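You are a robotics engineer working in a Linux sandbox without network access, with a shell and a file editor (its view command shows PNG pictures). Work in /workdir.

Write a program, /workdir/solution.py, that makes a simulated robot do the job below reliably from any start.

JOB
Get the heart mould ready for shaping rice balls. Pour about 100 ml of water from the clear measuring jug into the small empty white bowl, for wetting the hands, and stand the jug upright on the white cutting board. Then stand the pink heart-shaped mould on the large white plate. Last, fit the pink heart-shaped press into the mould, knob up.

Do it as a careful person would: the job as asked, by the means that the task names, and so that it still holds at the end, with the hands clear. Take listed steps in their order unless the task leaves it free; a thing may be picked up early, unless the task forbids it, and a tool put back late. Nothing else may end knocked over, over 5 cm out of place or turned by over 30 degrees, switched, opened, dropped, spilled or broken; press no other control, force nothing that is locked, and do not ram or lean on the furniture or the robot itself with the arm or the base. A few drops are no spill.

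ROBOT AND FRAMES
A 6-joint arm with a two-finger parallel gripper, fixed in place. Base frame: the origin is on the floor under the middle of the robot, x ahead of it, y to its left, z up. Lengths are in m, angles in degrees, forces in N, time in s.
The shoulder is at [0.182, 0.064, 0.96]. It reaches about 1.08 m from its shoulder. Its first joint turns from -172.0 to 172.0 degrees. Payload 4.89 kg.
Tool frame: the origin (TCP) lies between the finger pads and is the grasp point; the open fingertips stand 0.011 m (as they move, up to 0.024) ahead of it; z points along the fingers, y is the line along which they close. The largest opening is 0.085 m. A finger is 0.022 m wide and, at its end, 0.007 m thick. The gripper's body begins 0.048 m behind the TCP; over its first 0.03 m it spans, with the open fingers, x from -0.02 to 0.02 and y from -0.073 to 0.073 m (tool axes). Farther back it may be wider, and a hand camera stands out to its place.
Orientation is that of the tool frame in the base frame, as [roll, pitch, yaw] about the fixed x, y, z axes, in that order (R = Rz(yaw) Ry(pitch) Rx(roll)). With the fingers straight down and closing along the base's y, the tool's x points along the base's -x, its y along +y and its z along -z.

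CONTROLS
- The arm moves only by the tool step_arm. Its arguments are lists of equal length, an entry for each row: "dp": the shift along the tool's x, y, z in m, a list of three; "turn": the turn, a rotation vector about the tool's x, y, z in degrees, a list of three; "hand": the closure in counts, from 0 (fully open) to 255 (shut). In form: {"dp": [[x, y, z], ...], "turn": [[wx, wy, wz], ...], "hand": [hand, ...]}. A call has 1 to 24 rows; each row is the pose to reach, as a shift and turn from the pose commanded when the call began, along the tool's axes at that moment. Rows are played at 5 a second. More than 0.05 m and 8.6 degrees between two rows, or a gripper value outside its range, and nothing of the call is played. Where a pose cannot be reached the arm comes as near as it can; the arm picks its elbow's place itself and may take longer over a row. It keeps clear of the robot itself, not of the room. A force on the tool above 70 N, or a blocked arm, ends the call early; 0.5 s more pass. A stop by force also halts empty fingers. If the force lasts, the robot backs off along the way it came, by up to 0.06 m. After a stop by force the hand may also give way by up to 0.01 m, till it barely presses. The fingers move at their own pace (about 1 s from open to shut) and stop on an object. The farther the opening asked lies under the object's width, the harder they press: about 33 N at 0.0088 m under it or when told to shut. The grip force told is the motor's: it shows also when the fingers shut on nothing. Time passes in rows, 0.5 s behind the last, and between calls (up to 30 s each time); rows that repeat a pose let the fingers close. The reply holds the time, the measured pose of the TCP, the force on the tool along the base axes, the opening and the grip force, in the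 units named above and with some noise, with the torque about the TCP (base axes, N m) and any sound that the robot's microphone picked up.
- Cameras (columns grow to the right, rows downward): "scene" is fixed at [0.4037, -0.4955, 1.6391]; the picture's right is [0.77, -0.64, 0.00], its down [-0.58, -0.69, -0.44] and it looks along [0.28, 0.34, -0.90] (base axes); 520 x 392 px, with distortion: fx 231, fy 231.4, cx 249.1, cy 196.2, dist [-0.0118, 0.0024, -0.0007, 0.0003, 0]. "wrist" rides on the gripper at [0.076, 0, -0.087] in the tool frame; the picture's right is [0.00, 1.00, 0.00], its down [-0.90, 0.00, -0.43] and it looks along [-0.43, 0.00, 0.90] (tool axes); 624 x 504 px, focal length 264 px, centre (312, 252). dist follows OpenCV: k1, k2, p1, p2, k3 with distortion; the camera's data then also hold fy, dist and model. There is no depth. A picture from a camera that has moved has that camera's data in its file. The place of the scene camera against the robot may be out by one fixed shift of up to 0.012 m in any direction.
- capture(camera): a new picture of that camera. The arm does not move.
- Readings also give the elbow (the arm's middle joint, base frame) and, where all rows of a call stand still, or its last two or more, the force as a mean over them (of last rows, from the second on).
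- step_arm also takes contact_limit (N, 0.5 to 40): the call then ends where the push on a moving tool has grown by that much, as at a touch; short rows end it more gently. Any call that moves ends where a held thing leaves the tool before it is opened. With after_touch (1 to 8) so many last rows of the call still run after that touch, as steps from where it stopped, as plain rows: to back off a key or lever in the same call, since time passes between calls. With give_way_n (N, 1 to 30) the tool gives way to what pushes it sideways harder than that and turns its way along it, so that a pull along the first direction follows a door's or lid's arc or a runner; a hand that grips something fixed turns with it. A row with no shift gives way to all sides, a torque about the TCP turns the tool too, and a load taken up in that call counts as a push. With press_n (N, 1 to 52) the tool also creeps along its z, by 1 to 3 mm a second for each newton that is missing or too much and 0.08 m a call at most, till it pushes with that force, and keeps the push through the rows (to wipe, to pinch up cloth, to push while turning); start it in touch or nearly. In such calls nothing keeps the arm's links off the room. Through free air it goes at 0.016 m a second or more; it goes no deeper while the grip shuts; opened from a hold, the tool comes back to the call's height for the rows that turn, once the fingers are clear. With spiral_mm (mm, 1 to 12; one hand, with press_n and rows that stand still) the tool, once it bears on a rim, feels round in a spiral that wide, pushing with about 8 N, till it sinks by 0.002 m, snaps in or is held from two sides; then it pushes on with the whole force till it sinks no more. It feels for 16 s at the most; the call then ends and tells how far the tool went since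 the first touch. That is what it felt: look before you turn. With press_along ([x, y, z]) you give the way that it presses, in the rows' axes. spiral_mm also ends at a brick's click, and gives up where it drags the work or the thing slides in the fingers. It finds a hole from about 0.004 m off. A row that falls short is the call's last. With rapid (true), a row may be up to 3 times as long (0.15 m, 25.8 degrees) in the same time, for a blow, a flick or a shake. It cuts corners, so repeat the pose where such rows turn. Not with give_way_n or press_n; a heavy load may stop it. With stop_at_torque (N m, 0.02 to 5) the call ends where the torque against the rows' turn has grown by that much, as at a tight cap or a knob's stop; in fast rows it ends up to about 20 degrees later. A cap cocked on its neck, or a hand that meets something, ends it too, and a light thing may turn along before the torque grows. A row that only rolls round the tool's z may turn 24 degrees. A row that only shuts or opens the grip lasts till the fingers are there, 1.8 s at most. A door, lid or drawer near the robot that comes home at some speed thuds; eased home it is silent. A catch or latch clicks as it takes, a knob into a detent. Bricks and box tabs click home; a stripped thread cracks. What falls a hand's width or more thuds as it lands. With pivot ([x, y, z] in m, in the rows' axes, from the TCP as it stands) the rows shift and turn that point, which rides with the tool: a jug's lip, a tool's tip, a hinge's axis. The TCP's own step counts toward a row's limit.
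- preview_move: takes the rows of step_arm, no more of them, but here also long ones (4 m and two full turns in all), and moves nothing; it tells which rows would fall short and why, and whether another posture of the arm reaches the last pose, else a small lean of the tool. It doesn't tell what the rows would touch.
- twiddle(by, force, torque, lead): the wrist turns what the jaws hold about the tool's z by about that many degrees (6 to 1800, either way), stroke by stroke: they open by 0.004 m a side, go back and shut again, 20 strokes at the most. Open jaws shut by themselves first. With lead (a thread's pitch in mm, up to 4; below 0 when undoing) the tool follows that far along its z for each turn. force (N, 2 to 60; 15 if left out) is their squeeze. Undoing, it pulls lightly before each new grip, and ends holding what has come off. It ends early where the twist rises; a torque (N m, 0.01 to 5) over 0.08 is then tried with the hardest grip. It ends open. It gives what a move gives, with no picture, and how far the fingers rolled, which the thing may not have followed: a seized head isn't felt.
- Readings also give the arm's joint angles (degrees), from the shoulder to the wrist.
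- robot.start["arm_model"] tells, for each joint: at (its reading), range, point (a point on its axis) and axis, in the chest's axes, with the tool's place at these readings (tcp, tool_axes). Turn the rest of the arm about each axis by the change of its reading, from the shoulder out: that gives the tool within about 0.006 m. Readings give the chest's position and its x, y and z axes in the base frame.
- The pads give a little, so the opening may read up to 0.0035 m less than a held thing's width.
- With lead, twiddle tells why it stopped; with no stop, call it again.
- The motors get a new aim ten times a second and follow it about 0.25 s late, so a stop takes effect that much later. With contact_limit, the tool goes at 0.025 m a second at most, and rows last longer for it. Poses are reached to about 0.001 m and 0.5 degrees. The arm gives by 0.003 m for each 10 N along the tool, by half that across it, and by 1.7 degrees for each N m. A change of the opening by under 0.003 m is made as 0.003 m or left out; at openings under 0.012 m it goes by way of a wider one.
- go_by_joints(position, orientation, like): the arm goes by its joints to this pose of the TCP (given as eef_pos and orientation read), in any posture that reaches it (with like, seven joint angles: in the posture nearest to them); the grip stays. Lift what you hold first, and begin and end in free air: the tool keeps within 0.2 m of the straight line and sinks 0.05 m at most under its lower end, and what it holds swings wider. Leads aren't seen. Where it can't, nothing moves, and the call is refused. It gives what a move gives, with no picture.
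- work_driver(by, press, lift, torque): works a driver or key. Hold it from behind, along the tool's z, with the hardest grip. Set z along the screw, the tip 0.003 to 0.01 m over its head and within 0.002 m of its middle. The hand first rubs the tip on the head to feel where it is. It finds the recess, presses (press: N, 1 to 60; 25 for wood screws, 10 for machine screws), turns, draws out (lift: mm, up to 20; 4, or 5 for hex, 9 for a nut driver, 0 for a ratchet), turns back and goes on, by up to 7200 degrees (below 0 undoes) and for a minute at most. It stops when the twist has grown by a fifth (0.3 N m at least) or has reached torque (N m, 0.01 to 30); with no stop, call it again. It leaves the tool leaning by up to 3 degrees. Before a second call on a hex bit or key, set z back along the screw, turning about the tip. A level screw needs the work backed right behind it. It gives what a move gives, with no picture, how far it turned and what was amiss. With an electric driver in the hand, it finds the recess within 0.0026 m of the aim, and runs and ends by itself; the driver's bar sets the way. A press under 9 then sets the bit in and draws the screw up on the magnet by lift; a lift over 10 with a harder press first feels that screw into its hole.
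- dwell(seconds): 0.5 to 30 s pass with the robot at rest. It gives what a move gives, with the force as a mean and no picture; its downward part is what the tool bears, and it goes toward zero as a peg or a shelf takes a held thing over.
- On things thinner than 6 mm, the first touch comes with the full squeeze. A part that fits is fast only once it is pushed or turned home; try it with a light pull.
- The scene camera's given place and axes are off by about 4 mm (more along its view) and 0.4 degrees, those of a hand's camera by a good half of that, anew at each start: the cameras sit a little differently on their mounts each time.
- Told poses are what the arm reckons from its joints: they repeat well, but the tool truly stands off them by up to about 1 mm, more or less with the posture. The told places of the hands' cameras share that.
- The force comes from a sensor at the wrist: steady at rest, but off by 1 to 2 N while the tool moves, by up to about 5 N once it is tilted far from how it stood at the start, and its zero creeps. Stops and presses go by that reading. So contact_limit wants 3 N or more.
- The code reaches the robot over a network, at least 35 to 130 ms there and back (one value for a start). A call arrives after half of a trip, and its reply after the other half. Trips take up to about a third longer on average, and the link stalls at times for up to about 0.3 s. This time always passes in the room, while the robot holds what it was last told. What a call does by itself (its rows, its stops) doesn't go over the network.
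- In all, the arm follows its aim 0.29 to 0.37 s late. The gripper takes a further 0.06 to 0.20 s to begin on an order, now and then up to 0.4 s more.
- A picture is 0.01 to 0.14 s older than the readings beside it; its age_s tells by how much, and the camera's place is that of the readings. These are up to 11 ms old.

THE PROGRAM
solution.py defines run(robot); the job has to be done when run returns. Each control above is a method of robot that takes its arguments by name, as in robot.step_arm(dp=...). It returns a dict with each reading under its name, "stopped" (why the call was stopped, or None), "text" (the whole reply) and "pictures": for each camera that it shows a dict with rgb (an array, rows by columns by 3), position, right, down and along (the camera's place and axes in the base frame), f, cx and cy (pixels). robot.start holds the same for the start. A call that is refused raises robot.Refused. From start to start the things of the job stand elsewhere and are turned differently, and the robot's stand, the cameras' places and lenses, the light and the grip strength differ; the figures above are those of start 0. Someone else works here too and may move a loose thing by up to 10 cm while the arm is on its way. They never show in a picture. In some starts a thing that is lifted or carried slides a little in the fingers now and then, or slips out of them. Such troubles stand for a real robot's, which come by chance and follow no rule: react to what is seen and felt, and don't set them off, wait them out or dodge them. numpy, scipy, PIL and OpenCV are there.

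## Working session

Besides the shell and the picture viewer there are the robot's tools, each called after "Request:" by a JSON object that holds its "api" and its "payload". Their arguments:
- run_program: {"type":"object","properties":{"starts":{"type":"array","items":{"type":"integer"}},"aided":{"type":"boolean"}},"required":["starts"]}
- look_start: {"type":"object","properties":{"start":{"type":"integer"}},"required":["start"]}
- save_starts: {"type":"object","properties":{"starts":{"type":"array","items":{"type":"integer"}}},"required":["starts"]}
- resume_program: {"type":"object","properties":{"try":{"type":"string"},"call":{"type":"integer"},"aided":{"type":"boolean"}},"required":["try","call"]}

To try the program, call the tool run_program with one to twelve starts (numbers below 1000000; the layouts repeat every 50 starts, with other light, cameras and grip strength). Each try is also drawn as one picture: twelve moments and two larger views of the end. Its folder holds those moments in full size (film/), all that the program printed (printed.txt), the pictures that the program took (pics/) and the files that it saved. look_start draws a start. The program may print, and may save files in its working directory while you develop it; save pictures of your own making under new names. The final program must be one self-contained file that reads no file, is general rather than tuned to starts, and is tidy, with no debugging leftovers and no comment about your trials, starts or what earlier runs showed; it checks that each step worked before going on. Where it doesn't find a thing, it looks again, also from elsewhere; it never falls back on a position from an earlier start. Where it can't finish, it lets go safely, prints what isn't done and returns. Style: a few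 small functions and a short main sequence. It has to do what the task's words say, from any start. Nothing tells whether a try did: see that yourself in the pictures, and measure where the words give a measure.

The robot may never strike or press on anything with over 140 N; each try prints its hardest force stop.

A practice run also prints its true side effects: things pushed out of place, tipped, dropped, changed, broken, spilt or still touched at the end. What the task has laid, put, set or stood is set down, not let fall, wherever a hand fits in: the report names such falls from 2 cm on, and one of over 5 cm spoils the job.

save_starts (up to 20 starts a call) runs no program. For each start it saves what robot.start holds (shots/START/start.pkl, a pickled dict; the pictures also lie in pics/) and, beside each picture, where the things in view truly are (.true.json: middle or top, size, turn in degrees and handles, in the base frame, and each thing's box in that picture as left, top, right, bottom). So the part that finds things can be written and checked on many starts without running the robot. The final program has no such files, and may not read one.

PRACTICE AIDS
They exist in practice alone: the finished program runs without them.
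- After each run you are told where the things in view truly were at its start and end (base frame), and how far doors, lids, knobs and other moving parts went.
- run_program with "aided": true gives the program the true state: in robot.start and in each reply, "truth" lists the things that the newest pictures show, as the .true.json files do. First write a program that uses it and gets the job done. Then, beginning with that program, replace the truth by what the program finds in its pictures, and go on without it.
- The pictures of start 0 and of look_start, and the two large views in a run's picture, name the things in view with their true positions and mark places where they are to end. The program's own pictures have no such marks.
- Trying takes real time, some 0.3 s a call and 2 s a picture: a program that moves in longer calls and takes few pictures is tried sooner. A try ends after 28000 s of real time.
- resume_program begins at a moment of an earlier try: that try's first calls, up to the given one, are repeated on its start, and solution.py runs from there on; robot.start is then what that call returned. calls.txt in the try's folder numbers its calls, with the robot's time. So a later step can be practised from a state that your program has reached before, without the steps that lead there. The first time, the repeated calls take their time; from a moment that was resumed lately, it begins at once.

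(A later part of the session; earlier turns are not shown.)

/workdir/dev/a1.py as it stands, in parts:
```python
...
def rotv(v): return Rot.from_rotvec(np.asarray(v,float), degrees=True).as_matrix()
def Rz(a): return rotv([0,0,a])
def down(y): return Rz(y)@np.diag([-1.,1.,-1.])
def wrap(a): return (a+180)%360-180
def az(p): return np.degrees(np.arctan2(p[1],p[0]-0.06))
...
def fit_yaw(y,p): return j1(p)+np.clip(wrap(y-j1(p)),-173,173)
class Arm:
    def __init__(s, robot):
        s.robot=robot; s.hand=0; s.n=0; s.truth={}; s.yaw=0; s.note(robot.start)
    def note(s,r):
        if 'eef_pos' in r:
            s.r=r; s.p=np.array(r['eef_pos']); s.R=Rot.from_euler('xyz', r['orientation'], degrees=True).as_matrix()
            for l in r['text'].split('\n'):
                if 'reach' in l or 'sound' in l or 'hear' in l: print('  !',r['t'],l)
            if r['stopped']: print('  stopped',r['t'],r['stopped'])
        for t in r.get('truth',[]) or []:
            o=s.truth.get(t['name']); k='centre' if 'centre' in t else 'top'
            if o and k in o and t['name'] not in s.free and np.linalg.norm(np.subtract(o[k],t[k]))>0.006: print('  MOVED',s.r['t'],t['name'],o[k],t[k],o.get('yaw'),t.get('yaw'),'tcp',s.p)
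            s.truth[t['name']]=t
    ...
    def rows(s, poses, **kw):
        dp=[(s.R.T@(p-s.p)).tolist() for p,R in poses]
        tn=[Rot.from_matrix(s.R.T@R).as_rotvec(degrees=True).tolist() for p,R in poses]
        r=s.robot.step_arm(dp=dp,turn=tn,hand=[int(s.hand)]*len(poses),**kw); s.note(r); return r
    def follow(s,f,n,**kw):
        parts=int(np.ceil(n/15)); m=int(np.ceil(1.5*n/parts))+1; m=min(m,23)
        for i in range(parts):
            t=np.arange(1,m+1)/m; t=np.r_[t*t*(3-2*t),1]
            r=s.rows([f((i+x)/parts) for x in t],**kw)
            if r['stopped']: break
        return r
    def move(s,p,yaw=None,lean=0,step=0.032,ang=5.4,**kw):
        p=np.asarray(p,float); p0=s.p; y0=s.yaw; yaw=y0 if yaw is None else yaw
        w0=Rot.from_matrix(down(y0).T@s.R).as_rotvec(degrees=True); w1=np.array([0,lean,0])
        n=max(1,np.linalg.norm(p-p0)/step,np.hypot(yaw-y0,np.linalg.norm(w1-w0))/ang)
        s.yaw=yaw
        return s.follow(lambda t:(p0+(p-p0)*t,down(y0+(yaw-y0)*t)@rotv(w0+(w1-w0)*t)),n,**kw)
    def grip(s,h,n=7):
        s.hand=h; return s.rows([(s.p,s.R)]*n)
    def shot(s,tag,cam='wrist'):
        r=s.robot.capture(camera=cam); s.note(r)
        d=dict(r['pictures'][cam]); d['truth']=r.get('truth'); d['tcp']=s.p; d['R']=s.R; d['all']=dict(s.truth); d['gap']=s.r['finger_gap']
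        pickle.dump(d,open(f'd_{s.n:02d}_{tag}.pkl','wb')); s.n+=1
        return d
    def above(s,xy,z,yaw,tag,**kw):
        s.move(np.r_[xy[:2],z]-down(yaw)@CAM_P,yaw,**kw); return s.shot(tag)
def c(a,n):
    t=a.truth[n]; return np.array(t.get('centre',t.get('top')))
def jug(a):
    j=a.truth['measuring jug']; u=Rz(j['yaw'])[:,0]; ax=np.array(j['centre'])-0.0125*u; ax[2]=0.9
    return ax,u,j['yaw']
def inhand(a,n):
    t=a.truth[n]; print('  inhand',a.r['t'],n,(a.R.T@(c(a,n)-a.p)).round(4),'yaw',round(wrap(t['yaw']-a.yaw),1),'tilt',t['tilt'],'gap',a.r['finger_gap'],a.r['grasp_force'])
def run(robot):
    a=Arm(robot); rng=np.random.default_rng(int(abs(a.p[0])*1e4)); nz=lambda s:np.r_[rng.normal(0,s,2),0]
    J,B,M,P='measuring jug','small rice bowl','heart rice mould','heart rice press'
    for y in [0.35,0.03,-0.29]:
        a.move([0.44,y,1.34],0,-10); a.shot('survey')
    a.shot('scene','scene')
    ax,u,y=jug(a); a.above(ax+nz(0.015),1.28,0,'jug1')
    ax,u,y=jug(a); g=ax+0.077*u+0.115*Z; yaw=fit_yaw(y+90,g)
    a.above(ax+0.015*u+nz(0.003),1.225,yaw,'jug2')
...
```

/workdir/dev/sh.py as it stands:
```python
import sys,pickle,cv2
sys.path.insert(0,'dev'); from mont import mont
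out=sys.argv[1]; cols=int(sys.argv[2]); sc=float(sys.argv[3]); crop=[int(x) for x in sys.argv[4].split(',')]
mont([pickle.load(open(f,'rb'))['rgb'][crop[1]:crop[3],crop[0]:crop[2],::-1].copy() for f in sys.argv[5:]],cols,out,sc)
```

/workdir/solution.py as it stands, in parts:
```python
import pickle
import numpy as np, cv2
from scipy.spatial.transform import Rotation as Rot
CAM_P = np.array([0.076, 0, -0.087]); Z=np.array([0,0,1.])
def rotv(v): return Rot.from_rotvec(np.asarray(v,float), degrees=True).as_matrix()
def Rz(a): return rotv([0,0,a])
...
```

View /workdir/view/a.png

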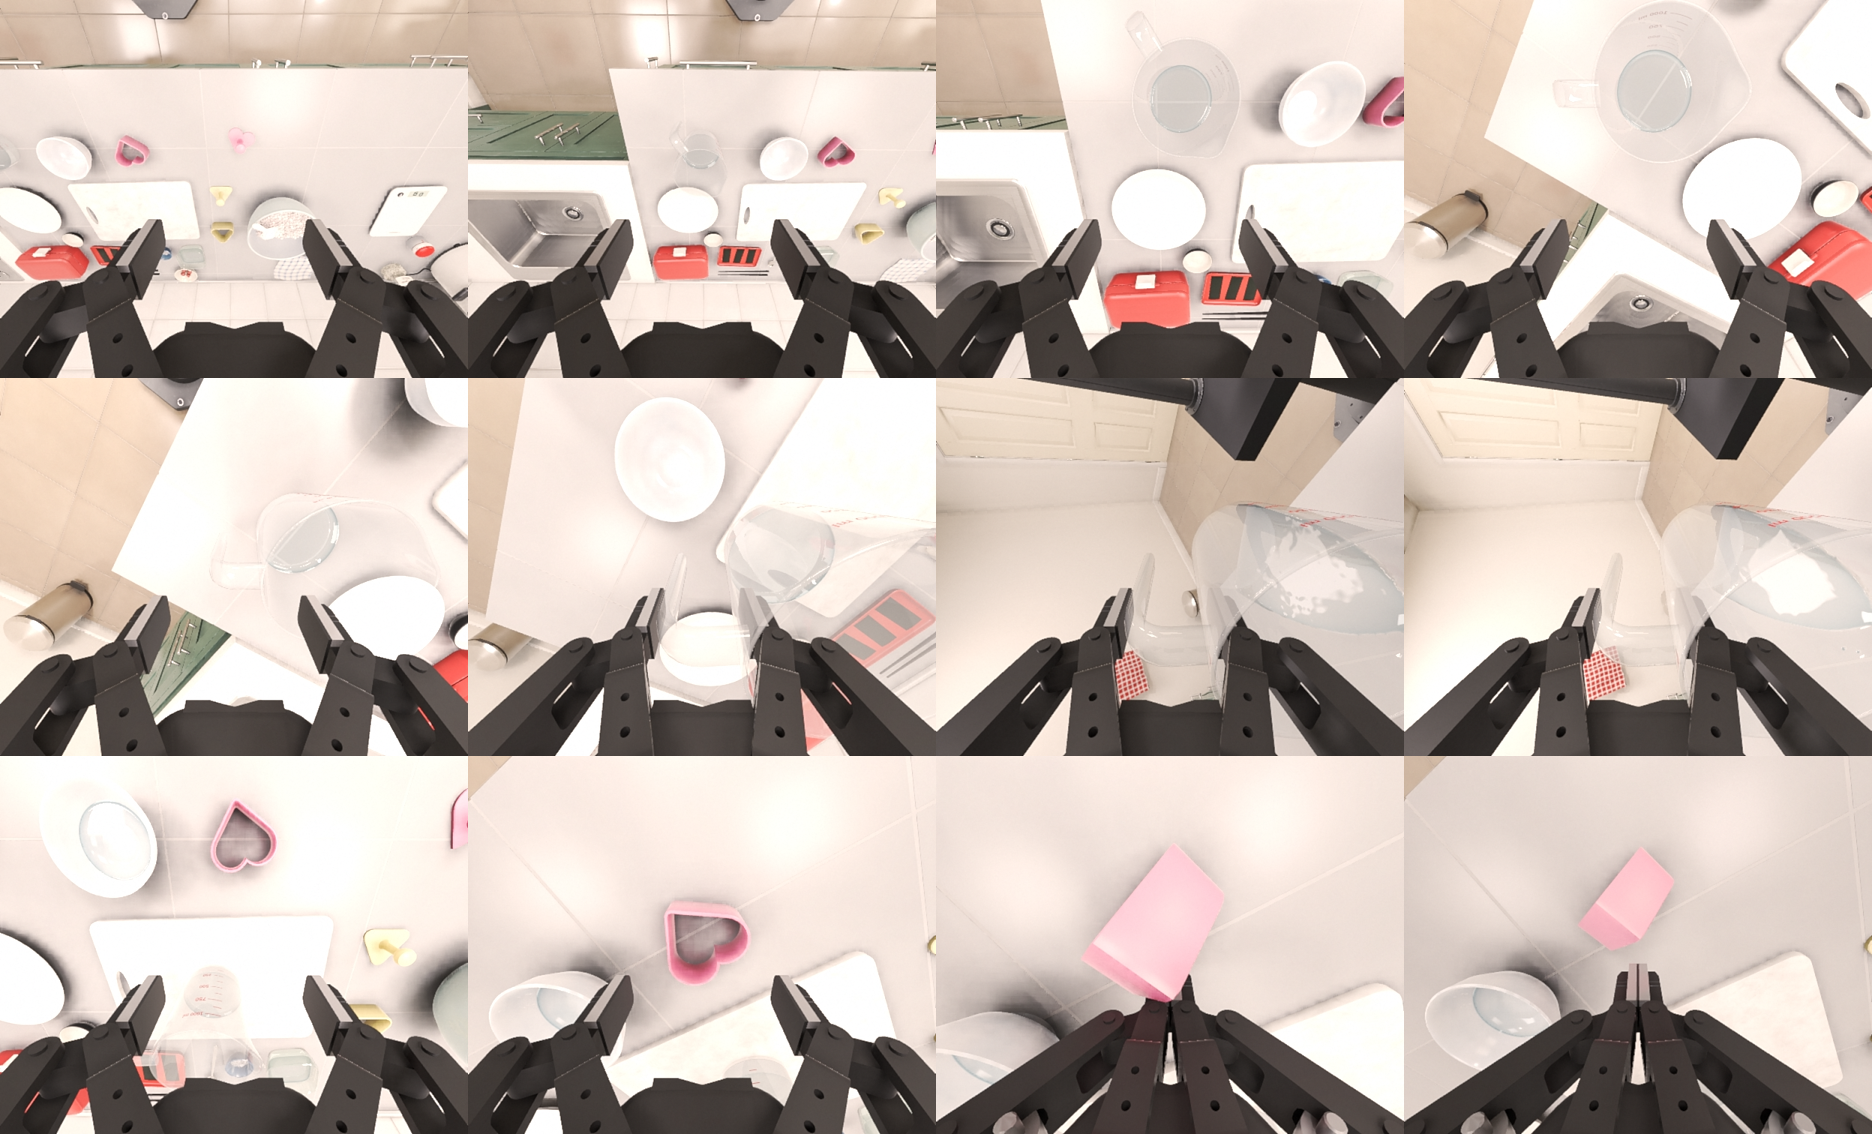

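```bash
cd /workdir; sed -n '62,76p' runs/007_start1/calls.txt | cut -c1-160; ls -l --time-style=full-iso runs/00[4-7]*/solution.py runs/00[4-7]*/film.png | cut -c30-; python3 dev/sh.py view/a.png 4 1.3 130,0,460,330 runs/007_start1/d_{11,13,15,16,17,26,27,28}*.pkl
```

```text
62 181.4 s step_arm
63 183.6 s step_arm
64 183.7 s capture
65 186.7 s step_arm
66 186.8 s capture
67 190.3 s step_arm
68 193.6 s step_arm
69 193.7 s capture
70 196.5 s step_arm
71 196.6 s capture
72 198.3 s step_arm
73 202.7 s step_arm
74 206.7 s step_arm
75 206.8 s capture
76 210.6 s step_arm
310 1970-01-01 00:00:00.000000000 +0000 runs/004_start0/film.png
320 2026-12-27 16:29:35.885634828 +0000 runs/004_start0/solution.py
452 1970-01-01 00:00:00.000000000 +0000 runs/005_start0/film.png
439 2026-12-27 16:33:29.585413748 +0000 runs/005_start0/solution.py
661 1970-01-01 00:00:00.000000000 +0000 runs/006_start0/film.png
041 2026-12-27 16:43:09.658375485 +0000 runs/006_start0/solution.py
871 1970-01-01 00:00:00.000000000 +0000 runs/007_start1/film.png
827 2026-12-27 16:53:45.714271508 +0000 runs/007_start1/solution.py
```

View /workdir/view/a.png

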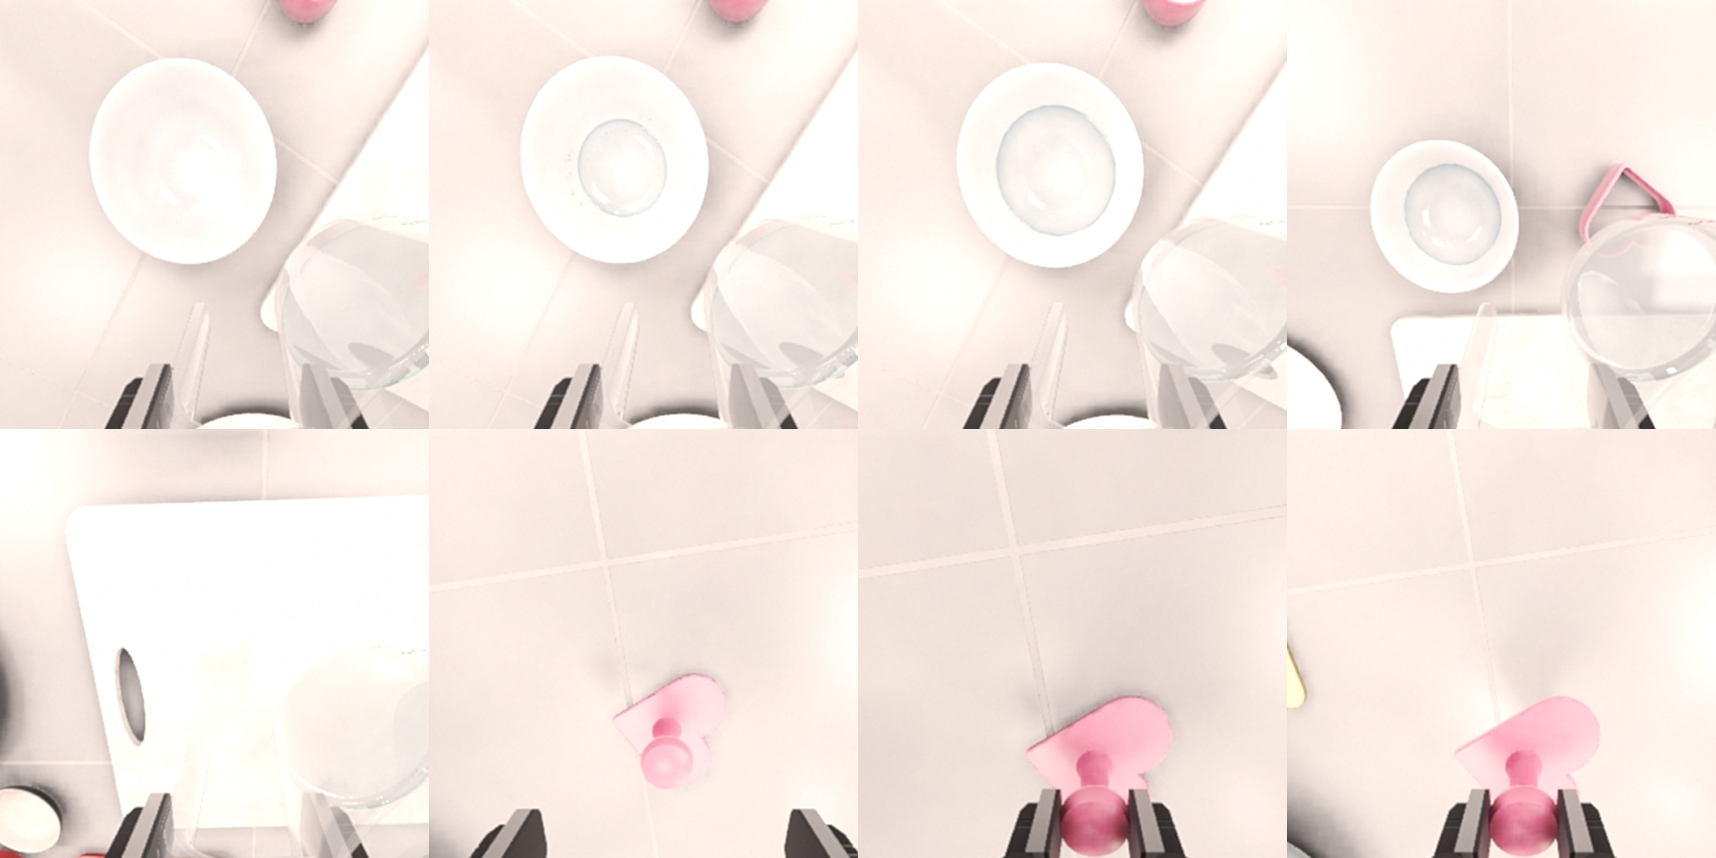

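```bash
cd /workdir; python3 - <<'E'
s=open('dev/a1.py').read()
head=s[:s.index('def run(robot)')]
head=head.replace("t['name'] not in s.free and","t['name'] in JOB and t['name'] not in s.free and").replace("class Arm:","JOB=('measuring jug','small rice bowl','heart rice mould','heart rice press','board','white board','serving plate')\nclass Arm:")
head=head.replace("if r['stopped']: print('  stopped',r['t'],r['stopped'])","if r['stopped']: print('  stopped',r['t'],r['stopped'][:70])")
i=head.index('    def follow'); j=head.index('    def move')
head=head[:i]+'''    def follow(s,f,n,**kw):
        parts=int(np.ceil(n/20)); m=int(np.ceil(n/parts))+2
        v=np.minimum(np.minimum(np.arange(1,m+1),np.arange(m,0,-1)),2.0); t=np.cumsum(v)/v.sum()
        for i in range(parts):
            r=s.rows([f((i+x)/parts) for x in t],**kw)
            if r['stopped']: break
        return r
'''+head[j:].replace('step=0.032,ang=5.4','step=0.048,ang=8.2')
open('dev/a2.py','w').write(head+'''
def approach(a,name,plan,hover,hand,tag):
    for k in range(5):
        g,yaw=plan(); c0=c(a,name); a.hand=hand
        a.move(g+hover*Z,yaw); a.shot(tag+'2')
        if np.linalg.norm(c(a,name)-c0)>0.005: continue
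        r=a.move(g,contact_limit=4); a.shot(tag+'3')
        if not r['stopped'] and np.linalg.norm(c(a,name)-c0)<0.005: return g
        a.move(g+hover*Z)
def run(robot):
    a=Arm(robot); rng=np.random.default_rng(int(abs(a.p[0])*1e4)); nz=lambda s:np.r_[rng.normal(0,s,2),0]
    J,B,M,P='measuring jug','small rice bowl','heart rice mould','heart rice press'
    for y in [0.33,0.03,-0.27]:
        a.move([0.47,y,1.32],0,-8); a.shot('survey')
    ax,u,y=jug(a); a.above(ax+nz(0.01)+[0.015,0,0],1.25,0,'jug1')
    def plan():
        ax,u,y=jug(a); g=ax+0.077*u+0.115*Z; return g,fit_yaw(y+90,g)
    g=approach(a,J,plan,0.065,15,'jug'); a.free=(J,)
    a.grip(255,6); a.move(g+0.09*Z,step=0.012); inhand(a,J)
    slow=dict(step=0.03,ang=6)
    def bowl_look(tag):
        b=c(a,B); yaw=az(b)-50
        a.above(b+down(yaw)@[-0.005,0.015,0]+nz(0.004),1.19,yaw,tag,**slow); inhand(a,J)
    bowl_look('bowl0')
    for tmax in [65,68]:
        b=c(a,B); b[2]=0.961; yaw=az(b)-50; d=down(yaw)[:,1]
        def pose(th):
            R=down(yaw)@rotv([th,0,0]); h=np.interp(th,[0,30,50,70],[0.175,0.125,0.055,0.035])
            return b-0.015*d+h*Z-R@[0,0.147,-0.03],R
        a.move(pose(0)[0],yaw,**slow)
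        if tmax==65: a.shot('over')
        a.follow(lambda t:pose(50*t),10); a.follow(lambda t:pose(50+(tmax-50)*t),(tmax-50)/0.9)
        a.note(robot.dwell(seconds=3))
        a.follow(lambda t:pose(tmax*(1-t)),16)
        bowl_look('bowl%d'%tmax)
    t=c(a,'board'); yaw=0
    a.move([t[0]-0.02,t[1]-0.05,1.16],yaw,**slow); a.shot('board')
    t=c(a,'board'); g=t-down(yaw)@[0,0.077,0]+0.115*Z
    a.move(g+0.012*Z,step=0.015); inhand(a,J)
    r=a.move(g-0.01*Z,contact_limit=4,step=0.003); print('  jug down',(a.p-g).round(4),r['wrist_force'])
    a.grip(15,4); a.move(a.p+0.07*Z,step=0.02); a.shot('jugset'); print('  jug',a.truth[J]['centre'],a.truth[J]['tilt'])
    jg=c(a,J); a.hand=0; a.free=()
    m=c(a,M); a.above(m+nz(0.01),1.20,0,'mould1')
    def plan():
        m=c(a,M); my=a.truth[M]['yaw']
        def room(yaw):
            pts=[m+down(yaw)@[0,s*0.06,0] for s in(-1,1)]
            return min(0.05,min(np.linalg.norm((p-c(a,n))[:2])-r for p in pts for n,r in[(B,0.06),(P,0.04)]))-abs(wrap(yaw))*1e-4
        yaw=max([wrap(my+s*43+k+90) for s in(-1,1) for k in(0,180)],key=room)
        return np.r_[m[:2],0.928]+Rz(my)@[0,0.008,0],fit_yaw(yaw,m)
    g=approach(a,M,plan,0.035,0,'mould'); a.free=(M,)
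    a.grip(255,5); inhand(a,M)
    a.move(g+0.075*Z,step=0.015); a.shot('mouldheld'); inhand(a,M)
    pl=c(a,'serving plate'); pl[2]=0.906; yaw=az(pl)
    way=np.array([jg[0]-0.21,jg[1]-0.15,a.p[2]])
    a.move([min(a.p[0],way[0]),a.p[1],a.p[2]],yaw,**slow); a.move(way,**slow)
    a.move(np.r_[pl[:2]-0.02*Rz(yaw)[:2,0],1.05],**slow); a.shot('plate'); inhand(a,M)
    pl=c(a,'serving plate'); g=np.r_[pl[:2],0.934]
    a.move(g+0.012*Z,**slow); r=a.move(g-0.01*Z,contact_limit=4,step=0.003); print('  mould down',(a.p-g).round(4),r['wrist_force'])
    a.grip(0,3); a.move(a.p+0.07*Z,step=0.02); a.shot('mouldset'); print('  mould',a.truth[M]); a.free=()
    a.move(np.r_[way[:2],1.10],0)
    p=c(a,P); a.above(p+nz(0.01),1.20,0,'press1')
    m=c(a,M); Y=az(m)-70
    def plan():
        p=c(a,P); return np.r_[p[:2],0.961],fit_yaw(Y-a.truth[M]['yaw']+a.truth[P]['yaw'],p)
    g=approach(a,P,plan,0.03,60,'press'); a.free=(P,)
    a.grip(255,5)
    a.move(g+0.085*Z,step=0.015); a.shot('pressheld'); inhand(a,P)
    a.move([min(a.p[0],way[0]),a.p[1],a.p[2]],0,**slow); a.move(np.r_[way[:2],a.p[2]],**slow)
    a.above(m+down(Y)@[0.004,0,0],1.015+0.087,Y,'pair',**slow); inhand(a,P)
    tm,tp=a.truth[M],a.truth[P]; dy=wrap(tm['yaw']-tp['yaw'])
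    g=c(a,M)-Rz(tm['yaw'])@[0,0.0003,0]+Rz(dy)@(a.p-c(a,P)); g[2]=a.p[2]-(tp['foot_top_z'][0]-tm['foot_top_z'][0])
    a.move(g+0.044*Z,a.yaw+dy,**slow); a.shot('entry')
    r=a.move(g-0.006*Z,contact_limit=4,step=0.003); print('  press down',(a.p-g).round(4),r['wrist_force'])
    a.grip(110,3); a.move(a.p+0.05*Z,step=0.02); a.hand=0
    a.above(m,1.12,Y,'final'); print('  end',a.truth[M],a.truth[P])
''')
E
cp dev/a2.py solution.py
```

```text
(no output)
```

Request:
{"api": "run_program", "payload": {"starts": [2,3,5,7], "aided": true}}

```text
start 2: the program ran to its end; ended at 155 s after 79 calls; force stops 0; side effects: none; picture: runs/008_start2/film.png
truly, at the start (base frame, m): measuring jug middle [0.512, -0.317, 0.972], turned -100.0 degrees; small rice bowl middle [0.483, -0.138, 0.93], turned -96.0 degrees; board top [0.765, 0.03, 0.911], turned -89.0 degrees; heart rice mould middle [0.429, 0.108, 0.918], turned 154.0 degrees; serving plate top [0.727, -0.388, 0.906], turned 177.0 degrees; heart rice press middle [0.394, 0.223, 0.928], turned 91.0 degrees; heart mould top [0.429, 0.107, 0.9], turned 154.0 degrees
truly, at the end (base frame, m): measuring jug middle [0.764, 0.012, 0.983], turned -89.0 degrees; small rice bowl middle [0.483, -0.138, 0.93], turned -96.0 degrees; board top [0.765, 0.03, 0.911], turned -89.0 degrees; heart rice mould middle [0.737, -0.378, 0.924], turned 103.0 degrees; serving plate top [0.727, -0.388, 0.906], turned 177.0 degrees; heart rice press middle [0.737, -0.377, 0.934], turned 104.0 degrees; heart mould top [0.736, -0.378, 0.906], turned 103.0 degrees; serving plate middle [0.727, -0.388, 0.91], turned 177.0 degrees; lunch box catch middle [0.923, -0.371, 0.944], turned to 0.0 degrees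 (shut 0.0, open 100.0); lunch box lid middle [0.997, -0.365, 0.967], turned to -0.0 degrees (shut 0.0, open 105.0); lunch box middle [1.0, -0.365, 0.921], turned -86.0 degrees; right unit drawer middle [0.577, -0.25, 0.78], slid to 0.0 (shut 0.0, open 0.475); nori strip middle [0.998, -0.185, 0.905], its own corners [[0.95, -0.169, 0.904], [0.95, -0.202, 0.904], [1.045, -0.202, 0.904], [1.045, -0.169, 0.904]], 100% lying open; nori strip middle [1.0, -0.135, 0.905], its own corners [[0.954, -0.115, 0.904], [0.951, -0.147, 0.904], [1.046, -0.156, 0.904], [1.049, -0.123, 0.904]], 100% lying open; nori tray middle [1.0, -0.135, 0.906], turned -93.0 degrees
truly, parts that move: right unit drawer slides from 0 (shut) to 475 (open) mm: 0 at the start, 0 to 0 on the way, 0 at the end; lunch box catch turns from 0 (shut) to 100 (open) degrees: 0 at the start, 0 to 0 on the way, 0 at the end; lunch box lid turns from 0 (shut) to 105 (open) degrees: -0 at the start, -0 to -0 on the way, -0 at the end
  inhand 21.1 measuring jug [0.0002 0.0602 0.0447] yaw -90.0 tilt 2 gap 0.0487 22.7
  inhand 24.5 measuring jug [-0.0007  0.0612  0.045 ] yaw -89.9 tilt 1 gap 0.0487 23.2
  inhand 45.7 measuring jug [-0.0002  0.0612  0.0448] yaw -89.9 tilt 1 gap 0.0487 22.4
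  inhand 67.4 measuring jug [-0.0002  0.0608  0.0449] yaw -89.9 tilt 2 gap 0.0487 22.7
  inhand 74.3 measuring jug [0.0005 0.0607 0.0453] yaw -90.0 tilt 2 gap 0.0487 22.7
  stopped 76.3 stopped in row 7: the force on the tool changed by as much as was aske
  jug down [-0.0008 -0.0004  0.004 ] [0.6, 0.5, -2.4]
  jug [0.764, 0.012, 0.983] 0
  MOVED 86.3 heart rice mould [0.429, 0.108, 0.918] [0.398, 0.065, 0.918] 154.0 158.0 tcp [0.4261 0.1012 0.9633]
  inhand 94.9 heart rice mould [-0.0051  0.0096  0.0111] yaw 134.0 tilt 0 gap 0.0727 24.4
  inhand 97.0 heart rice mould [-0.005   0.0094  0.0103] yaw 134.0 tilt 0 gap 0.0727 24.1
  inhand 106.5 heart rice mould [-0.0052  0.0094  0.0108] yaw 133.2 tilt 0 gap 0.0727 24.1
  stopped 110.7 stopped in row 7: the force on the tool changed by as much as was aske
  mould down [-0.0002  0.      0.0009] [0.1, -0.3, 0.3]
  mould {'name': 'heart rice mould', 'centre': [0.736, -0.382, 0.924], 'size': [0.082, 0.075, 0.036], 'yaw': 104.0, 'tilt': 0, 'foot_top_z': [0.906, 0.942]}
  inhand 131.3 heart rice press [-0.0003  0.0006  0.0337] yaw -156.5 tilt 0 gap 0.0264 24.7
  inhand 145.0 heart rice press [-0.0001  0.0012  0.033 ] yaw -156.5 tilt 0 gap 0.0264 24.6
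  stopped 149.1 stopped in row 7: the force on the tool changed by as much as was aske
  press down [-0.0001  0.0003  0.0354] [0.1, 0.2, -0.7]
  end {'name': 'heart rice mould', 'centre': [0.737, -0.378, 0.924], 'size': [0.082, 0.075, 0.036], 'yaw': 103.0, 'tilt': 0, 'foot_top_z': [0.906, 0.942]} {'name': 'heart rice press', 'centre': [0.737, -0.377, 0.934], 'size': [0.074, 0.066, 0.056], 'yaw': 104.0, 'tilt': 0, 'foot_top_z': [0.906, 0.962]}

start 3: the program ran to its end; ended at 145 s after 78 calls; force stops 0; side effects: none; picture: runs/008_start3/film.png
truly, at the start (base frame, m): measuring jug middle [0.438, -0.346, 0.972], turned 104.0 degrees; small rice bowl middle [0.466, -0.056, 0.93], turned -116.0 degrees; board top [0.765, 0.08, 0.911], turned -89.0 degrees; heart rice mould middle [0.476, 0.158, 0.918], turned 91.0 degrees; serving plate top [0.694, -0.241, 0.906], turned -8.0 degrees; heart rice press middle [0.442, 0.264, 0.928], turned -108.0 degrees; heart mould top [0.475, 0.158, 0.9], turned 91.0 degrees
truly, at the end (base frame, m): measuring jug middle [0.763, 0.062, 0.983], turned -91.0 degrees; small rice bowl middle [0.466, -0.056, 0.93], turned -116.0 degrees; board top [0.765, 0.08, 0.911], turned -89.0 degrees; heart rice mould middle [0.704, -0.237, 0.924], turned 112.0 degrees; serving plate top [0.694, -0.241, 0.906], turned -8.0 degrees; heart rice press middle [0.705, -0.236, 0.934], turned 112.0 degrees; heart mould top [0.704, -0.237, 0.906], turned 112.0 degrees; serving plate middle [0.694, -0.241, 0.91], turned -8.0 degrees; lunch box catch middle [0.923, -0.321, 0.944], turned to 0.0 degrees (shut 0.0, open 100.0); dip dish middle [0.88, -0.195, 0.913], turned -90.0 degrees; lunch box lid middle [0.997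, -0.315, 0.967], turned to -0.0 degrees (shut 0.0, open 105.0); lunch box middle [1.0, -0.315, 0.921], turned -86.0 degrees; nori strip middle [0.998, -0.135, 0.905], its own corners [[0.95, -0.119, 0.904], [0.95, -0.152, 0.904], [1.045, -0.152, 0.904], [1.045, -0.119, 0.904]], 100% lying open; nori strip middle [1.0, -0.085, 0.905], its own corners [[0.954, -0.065, 0.904], [0.951, -0.097, 0.904], [1.046, -0.106, 0.904], [1.049, -0.073, 0.904]], 100% lying open; nori tray middle [1.0, -0.085, 0.906], turned -93.0 degrees; white board middle [0.765, 0.08, 0.905], turned -89.0 degrees
truly, parts that move: right unit drawer slides from 0 (shut) to 475 (open) mm: 0 at the start, 0 to 0 on the way, 0 at the end; lunch box catch turns from 0 (shut) to 100 (open) degrees: 0 at the start, 0 to 0 on the way, 0 at the end; lunch box lid turns from 0 (shut) to 105 (open) degrees: -0 at the start, -0 to -0 on the way, -0 at the end
  inhand 25.2 measuring jug [-0.0016  0.0617  0.0441] yaw -91.0 tilt 2 gap 0.0493 38.1
  inhand 30.1 measuring jug [-0.0006  0.0599  0.0439] yaw -90.1 tilt 2 gap 0.0493 37.6
  inhand 50.5 measuring jug [-0.0007  0.0595  0.0443] yaw -91.1 tilt 1 gap 0.0493 37.5
  inhand 71.6 measuring jug [-0.0009  0.0595  0.0447] yaw -91.1 tilt 1 gap 0.0493 37.2
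  inhand 77.8 measuring jug [0.0003 0.0595 0.0449] yaw -91.0 tilt 1 gap 0.0493 37.3
  stopped 79.8 stopped in row 7: the force on the tool changed by as much as was aske
  jug down [-0.0007  0.0003  0.0029] [0.3, 0.3, -2.4]
  jug [0.763, 0.062, 0.983] 0
  inhand 92.8 heart rice mould [-0.0062  0.0087  0.0104] yaw 133.0 tilt 0 gap 0.0728 40.5
  inhand 94.8 heart rice mould [-0.0057  0.0082  0.0104] yaw 133.0 tilt 1 gap 0.0728 40.1
  inhand 102.0 heart rice mould [-0.0073  0.0078  0.0108] yaw 133.8 tilt 2 gap 0.0728 39.9
  stopped 105.9 stopped in row 7: the force on the tool changed by as much as was aske
  mould down [0.0003 0.0001 0.0016] [0.5, 0.0, 0.4]
  mould {'name': 'heart rice mould', 'centre': [0.704, -0.237, 0.924], 'size': [0.082, 0.075, 0.036], 'yaw': 112.0, 'tilt': 0, 'foot_top_z': [0.906, 0.942]}
  inhand 123.2 heart rice press [-0.0002 -0.0004  0.0329] yaw -157.8 tilt 1 gap 0.0264 40.4
  inhand 134.0 heart rice press [-0.0029 -0.0008  0.0329] yaw -157.8 tilt 1 gap 0.0264 41.1
  stopped 140.1 stopped in row 19: the force on the tool changed by as much as was ask
  press down [ 0.0004  0.0004 -0.0006] [-0.2, 0.0, 0.8]
  end {'name': 'heart rice mould', 'centre': [0.704, -0.237, 0.924], 'size': [0.082, 0.075, 0.036], 'yaw': 112.0, 'tilt': 0, 'foot_top_z': [0.906, 0.942]} {'name': 'heart rice press', 'centre': [0.705, -0.236, 0.934], 'size': [0.074, 0.066, 0.056], 'yaw': 112.0, 'tilt': 0, 'foot_top_z': [0.906, 0.962]}

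start 5: the program ran to its end; ended at 146 s after 77 calls; force stops 0; side effects: none; picture: runs/008_start5/film.png
truly, at the start (base frame, m): measuring jug middle [0.408, -0.252, 0.972], turned -104.0 degrees; small rice bowl middle [0.394, -0.025, 0.93], turned 20.0 degrees; board top [0.765, 0.08, 0.911], turned -88.0 degrees; heart rice mould middle [0.488, 0.208, 0.918], turned -25.0 degrees; serving plate top [0.654, -0.341, 0.906], turned 54.0 degrees; heart rice press middle [0.526, 0.376, 0.928], turned -81.0 degrees; heart mould top [0.488, 0.209, 0.9], turned -25.0 degrees; triangle rice press middle [0.687, 0.36, 0.928], turned -90.0 degrees
truly, at the end (base frame, m): small rice bowl middle [0.394, -0.025, 0.93], turned 21.0 degrees; heart rice mould middle [0.637, -0.341, 0.924], turned -73.0 degrees; serving plate top [0.654, -0.341, 0.906], turned 54.0 degrees; heart rice press middle [0.637, -0.342, 0.934], turned -74.0 degrees; serving plate middle [0.654, -0.341, 0.91], turned 54.0 degrees; lunch box catch middle [0.923, -0.32, 0.944], turned to 0.0 degrees (shut 0.0, open 100.0); right unit drawer middle [0.577, -0.2, 0.78], slid to 0.0 (shut 0.0, open 0.475); lunch box lid middle [0.997, -0.315, 0.967], turned to -0.0 degrees (shut 0.0, open 105.0); lunch box middle [1.0, -0.315, 0.921], turned -86.0 degrees
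truly, parts that move: right unit drawer slides from 0 (shut) to 475 (open) mm: 0 at the start, 0 to 0 on the way, 0 at the end; lunch box catch turns from 0 (shut) to 100 (open) degrees: 0 at the start, 0 to 0 on the way, 0 at the end; lunch box lid turns from 0 (shut) to 105 (open) degrees: -0 at the start, -0 to -0 on the way, -0 at the end
  inhand 20.5 measuring jug [-0.0001  0.061   0.0441] yaw -90.0 tilt 2 gap 0.0489 38.3
  inhand 23.4 measuring jug [-0.0001  0.0613  0.0437] yaw -89.7 tilt 1 gap 0.0489 37.9
  inhand 44.2 measuring jug [0.0002 0.059  0.056 ] yaw -90.7 tilt 4 gap 0.0484 37.5
  inhand 65.6 measuring jug [0.0007 0.0594 0.0574] yaw -92.7 tilt 4 gap 0.0484 35.1
  inhand 72.1 measuring jug [0.0007 0.0601 0.0574] yaw -93.0 tilt 2 gap 0.0484 35.5
  stopped 73.5 stopped in row 4: the force on the tool changed by as much as was aske
  jug down [ 0.0003 -0.0009  0.0115] [-0.2, -0.7, -2.3]
  jug [0.764, 0.064, 0.983] 0
  inhand 86.6 heart rice mould [ 0.0051 -0.0092  0.01  ] yaw -46.0 tilt 0 gap 0.0728 41.4
  inhand 88.9 heart rice mould [ 0.0051 -0.009   0.0096] yaw -46.0 tilt 1 gap 0.0728 41.3
  inhand 98.2 heart rice mould [ 0.0111 -0.0087  0.0103] yaw -43.1 tilt 2 gap 0.072 38.0
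  stopped 102.1 stopped in row 7: the force on the tool changed by as much as was aske
  mould down [-0.0005 -0.0003  0.002 ] [-0.2, -0.7, 0.3]
  mould {'name': 'heart rice mould', 'centre': [0.64, -0.343, 0.924], 'size': [0.082, 0.075, 0.036], 'yaw': -73.0, 'tilt': 0, 'foot_top_z': [0.906, 0.942]}
  inhand 122.6 heart rice press [-0.0001 -0.0009  0.0335] yaw 27.6 tilt 0 gap 0.0265 42.0
  inhand 136.4 heart rice press [-0.0002 -0.0035  0.0297] yaw 27.6 tilt 8 gap 0.026 41.9
  stopped 140.7 stopped in row 9: the force on the tool changed by as much as was aske
  press down [ 0.0004 -0.0002  0.028 ] [0.3, 0.1, -1.0]
  end {'name': 'heart rice mould', 'centre': [0.637, -0.341, 0.924], 'size': [0.082, 0.075, 0.036], 'yaw': -73.0, 'tilt': 0, 'foot_top_z': [0.906, 0.942]} {'name': 'heart rice press', 'centre': [0.637, -0.342, 0.934], 'size': [0.074, 0.066, 0.056], 'yaw': -74.0, 'tilt': 0, 'foot_top_z': [0.906, 0.962]}

start 7: the program ran to its end; ended at 150 s after 80 calls; force stops 0; side effects: none; picture: runs/008_start7/film.png
truly, at the start (base frame, m): measuring jug middle [0.457, -0.427, 0.972], turned 1.0 degrees; small rice bowl middle [0.486, -0.164, 0.93], turned 103.0 degrees; board top [0.815, 0.03, 0.911], turned -88.0 degrees; heart rice mould middle [0.6, -0.017, 0.918], turned -99.0 degrees; serving plate top [0.705, -0.312, 0.906], turned -97.0 degrees; heart rice press middle [0.577, 0.279, 0.928], turned -28.0 degrees; heart mould top [0.601, -0.017, 0.9], turned -99.0 degrees
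truly, at the end (base frame, m): measuring jug middle [0.813, 0.012, 0.983], turned -90.0 degrees; small rice bowl middle [0.486, -0.164, 0.93], turned 103.0 degrees; heart rice mould middle [0.699, -0.298, 0.924], turned -162.0 degrees; serving plate top [0.705, -0.312, 0.906], turned -97.0 degrees; heart rice press middle [0.705, -0.283, 0.943], turned -164.0 degrees; heart mould top [0.699, -0.299, 0.906], turned -162.0 degrees; serving plate middle [0.705, -0.312, 0.91], turned -97.0 degrees; right unit drawer middle [0.627, -0.25, 0.78], slid to 0.0 (shut 0.0, open 0.475); lunch box lid middle [1.047, -0.365, 0.967], turned to -0.0 degrees (shut 0.0, open 105.0); lunch box middle [1.05, -0.365, 0.921], turned -86.0 degrees; white board middle [0.815, 0.03, 0.905], turned -89.0 degrees
truly, parts that move: right unit drawer slides from 0 (shut) to 475 (open) mm: 0 at the start, 0 to 0 on the way, 0 at the end; lunch box catch turns from 0 (shut) to 100 (open) degrees: 0 at the start, 0 to 0 on the way, 0 at the end; lunch box lid turns from 0 (shut) to 105 (open) degrees: -0 at the start, -0 to -0 on the way, -0 at the end
  inhand 23.4 measuring jug [0.     0.0616 0.0447] yaw -90.0 tilt 1 gap 0.0487 33.6
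  inhand 31.4 measuring jug [0.0011 0.0605 0.0447] yaw -89.9 tilt 1 gap 0.0487 33.2
  inhand 52.5 measuring jug [0.0003 0.0586 0.0519] yaw -90.9 tilt 4 gap 0.0487 32.2
  inhand 74.3 measuring jug [0.0004 0.0588 0.0517] yaw -90.9 tilt 4 gap 0.0487 31.6
  inhand 81.3 measuring jug [0.0011 0.059  0.052 ] yaw -90.0 tilt 4 gap 0.0487 32.1
  stopped 82.6 stopped in row 4: the force on the tool changed by as much as was aske
  jug down [-0.0009  0.0004  0.0122] [-0.2, 0.2, -1.5]
  jug [0.813, 0.012, 0.983] 0
  MOVED 91.1 heart rice mould [0.6, -0.017, 0.918] [0.631, -0.107, 0.918] -99.0 -98.0 tcp [ 0.6076 -0.0179  0.9626]
  inhand 97.4 heart rice mould [0.0057 0.0093 0.0111] yaw -134.0 tilt 0 gap 0.0729 35.8
  inhand 99.5 heart rice mould [0.0062 0.0095 0.0112] yaw -134.0 tilt 0 gap 0.0729 35.5
  inhand 107.2 heart rice mould [0.0106 0.0088 0.0113] yaw -136.2 tilt 2 gap 0.072 33.7
  stopped 111.2 stopped in row 7: the force on the tool changed by as much as was aske
  mould down [-0.0003  0.0003  0.0025] [0.2, -0.6, 0.1]
  mould {'name': 'heart rice mould', 'centre': [0.698, -0.299, 0.924], 'size': [0.082, 0.075, 0.036], 'yaw': -162.0, 'tilt': 0, 'foot_top_z': [0.906, 0.942]}
  inhand 129.7 heart rice press [-0.     -0.0002  0.0329] yaw -65.9 tilt 0 gap 0.0265 36.4
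  inhand 140.7 heart rice press [ 0.0001 -0.0006  0.0326] yaw -65.9 tilt 0 gap 0.0265 37.0
  stopped 144.4 stopped in row 6: the force on the tool changed by as much as was aske
  press down [-0.0003  0.      0.0362] [0.4, -0.5, 0.6]
  end {'name': 'heart rice mould', 'centre': [0.699, -0.298, 0.924], 'size': [0.082, 0.075, 0.036], 'yaw': -162.0, 'tilt': 0, 'foot_top_z': [0.906, 0.942]} {'name': 'heart rice press', 'centre': [0.705, -0.283, 0.943], 'size': [0.074, 0.066, 0.056], 'yaw': -164.0, 'tilt': 49, 'foot_top_z': [0.887, 0.998]}
```

```bash
cd /workdir; ls runs dev; ls runs/008_start5/*.pkl | xargs -n1 basename | tr '\n' ' '; python3 dev/sh.py view/a.png 4 1.0 100,0,524,380 runs/008_start{2,3,5,7}/d_*_jug1.pkl runs/008_start{2,3,5,7}/d_*_jug2.pkl runs/008_start{2,3,5,7}/d_*_pair.pkl
```

```text
dev:
a1.py
a2.py
base.py
e1.py
e2.py
e3.py
geo.py
kin.py
mont.py
sh.py

runs:
002_start1
004_start0
005_start0
006_start0
007_start1
008_start2
008_start3
008_start5
008_start7
d_00_survey.pkl d_01_survey.pkl d_02_survey.pkl d_03_jug1.pkl d_04_jug2.pkl d_05_jug3.pkl d_06_bowl0.pkl d_07_over.pkl d_08_bowl65.pkl d_09_bowl68.pkl d_10_board.pkl d_11_jugset.pkl d_12_mould1.pkl d_13_mould2.pkl d_14_mould3.pkl d_15_mouldheld.pkl d_16_plate.pkl d_17_mouldset.pkl d_18_press1.pkl d_19_press2.pkl d_20_press3.pkl d_21_pressheld.pkl d_22_pair.pkl d_23_entry.pkl d_24_final.pkl 
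```

View /workdir/view/a.png

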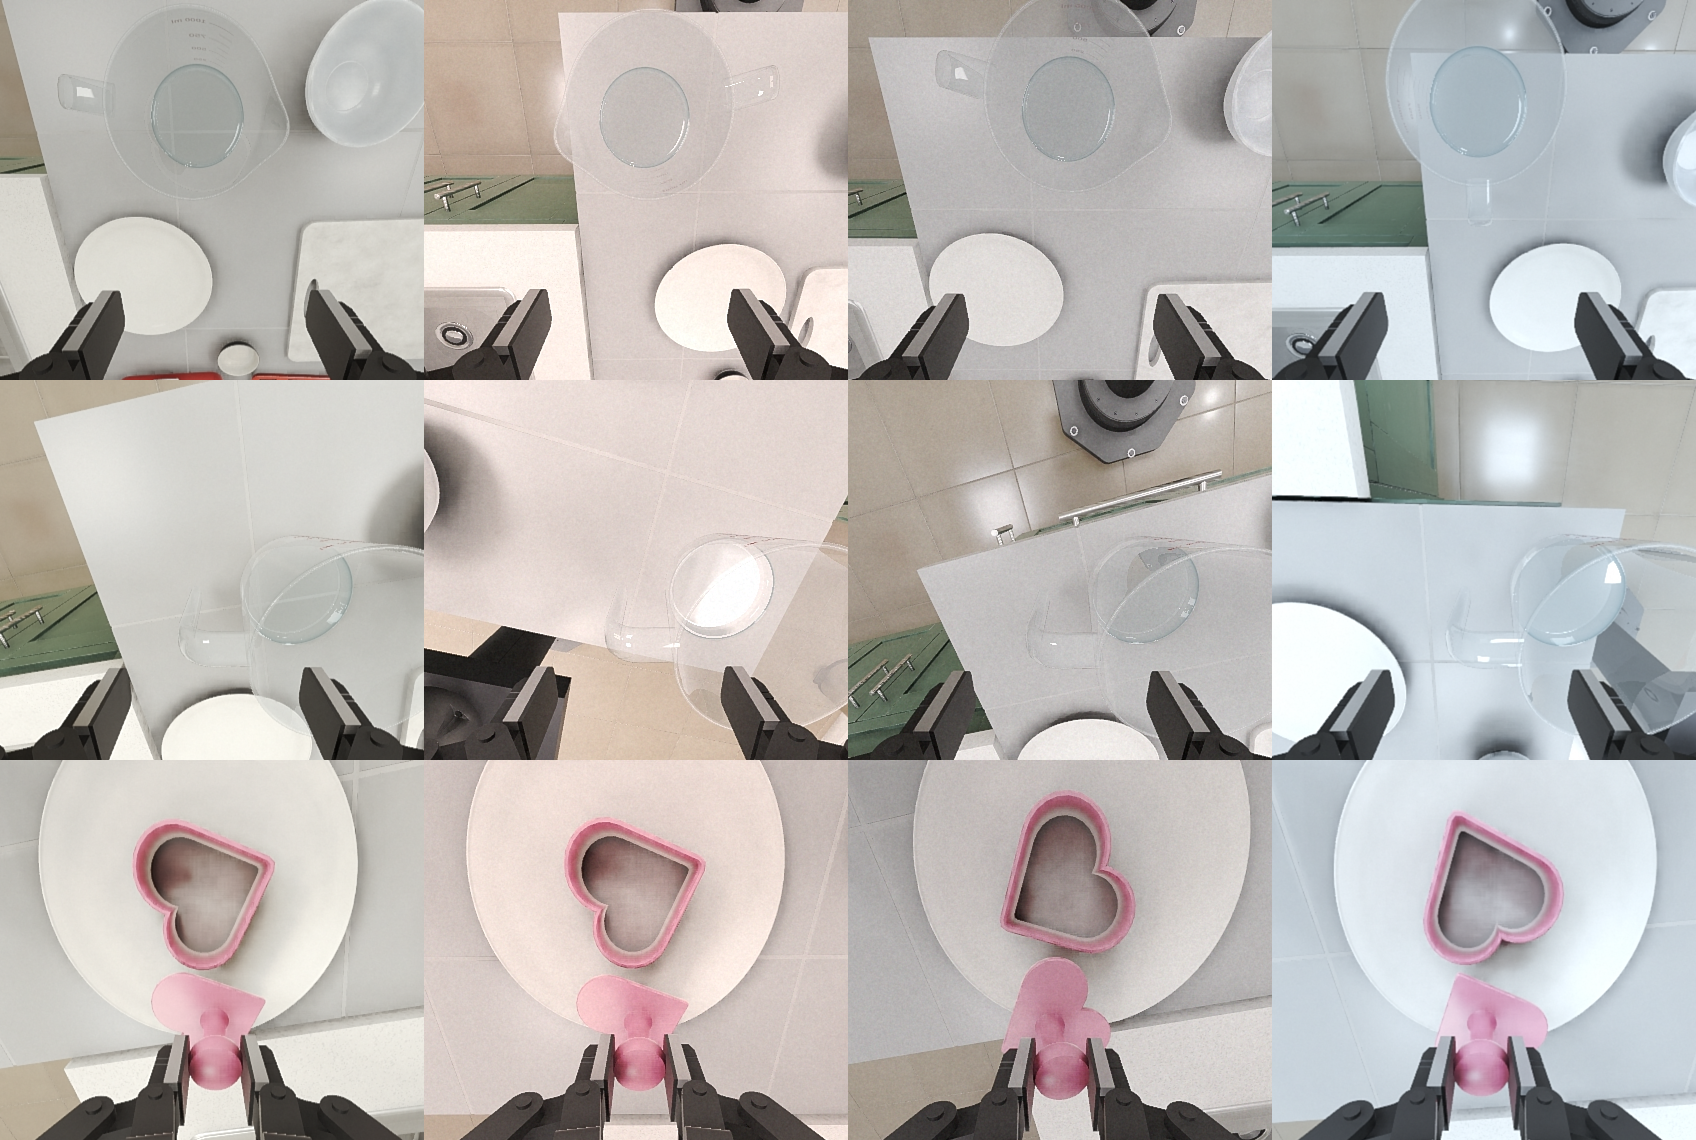

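```bash
cd /workdir; python3 - <<'E'
s=open('dev/a2.py').read()
s=s.replace("import pickle\n","import pickle\nLOG=open('log.txt','w',buffering=1); HIST=[]\ndef print(*a): LOG.write(' '.join(map(str,a))+'\\n')\n",1)
s=s.replace("    free=()\n","        if 'eef_pos' in r: HIST.append(dict(t=r['t'],p=s.p,R=s.R,gap=r['finger_gap'],gf=r['grasp_force'],F=r['wrist_force'],stopped=r['stopped'],truth={t['name']:t for t in r['truth'] if t['name'] in JOB})); pickle.dump(HIST,open('hist.pkl','wb'))\n    free=()\n")
s=s.replace("0.115*Z","0.104*Z").replace("[0,0.147,-0.03]","[0,0.147,-0.041]").replace("approach(a,J,plan,0.065","approach(a,J,plan,0.075")
s=s.replace("a.above(ax+nz(0.01)+[0.015,0,0],1.25,0,'jug1')","a.above(ax+nz(0.01)+[-0.015,0,0],1.27,0,'jug1')")
s=s.replace("""        yaw=max([wrap(my+s*43+k+90) for s in(-1,1) for k in(0,180)],key=room)
        return np.r_[m[:2],0.928]+Rz(my)@[0,0.008,0],fit_yaw(yaw,m)""","""        yaw,s=max([(wrap(my+s*47+k),s) for s in(-1,1) for k in(0,180)],key=lambda o:room(o[0]))
        n=np.array([s*0.731,-0.682,0]); t=np.array([s*0.682,0.731,0])
        return np.r_[m[:2],0.924]+Rz(my)@(-0.009*n-0.002*t),fit_yaw(yaw,m)""")
s=s.replace("approach(a,M,plan,0.035","approach(a,M,plan,0.04").replace("g=np.r_[pl[:2],0.934]","g=np.r_[pl[:2],0.930]")
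s=s.replace("m+down(Y)@[0.004,0,0]","m+down(Y)@[-0.008,0,0]").replace("a.move(g+0.012*Z,step=0.015); inhand(a,J)","a.move(g+0.022*Z,step=0.015); inhand(a,J)")
s=s.replace("        a.note(robot.dwell(seconds=3))\n","        a.note(robot.dwell(seconds=3)); a.shot('tilt')\n")
s=s.replace("Y=az(m)-70","Y=az(m)-60")
open('dev/a3.py','w').write(s)
E
cp dev/a3.py solution.py
```

```text
(no output)
```

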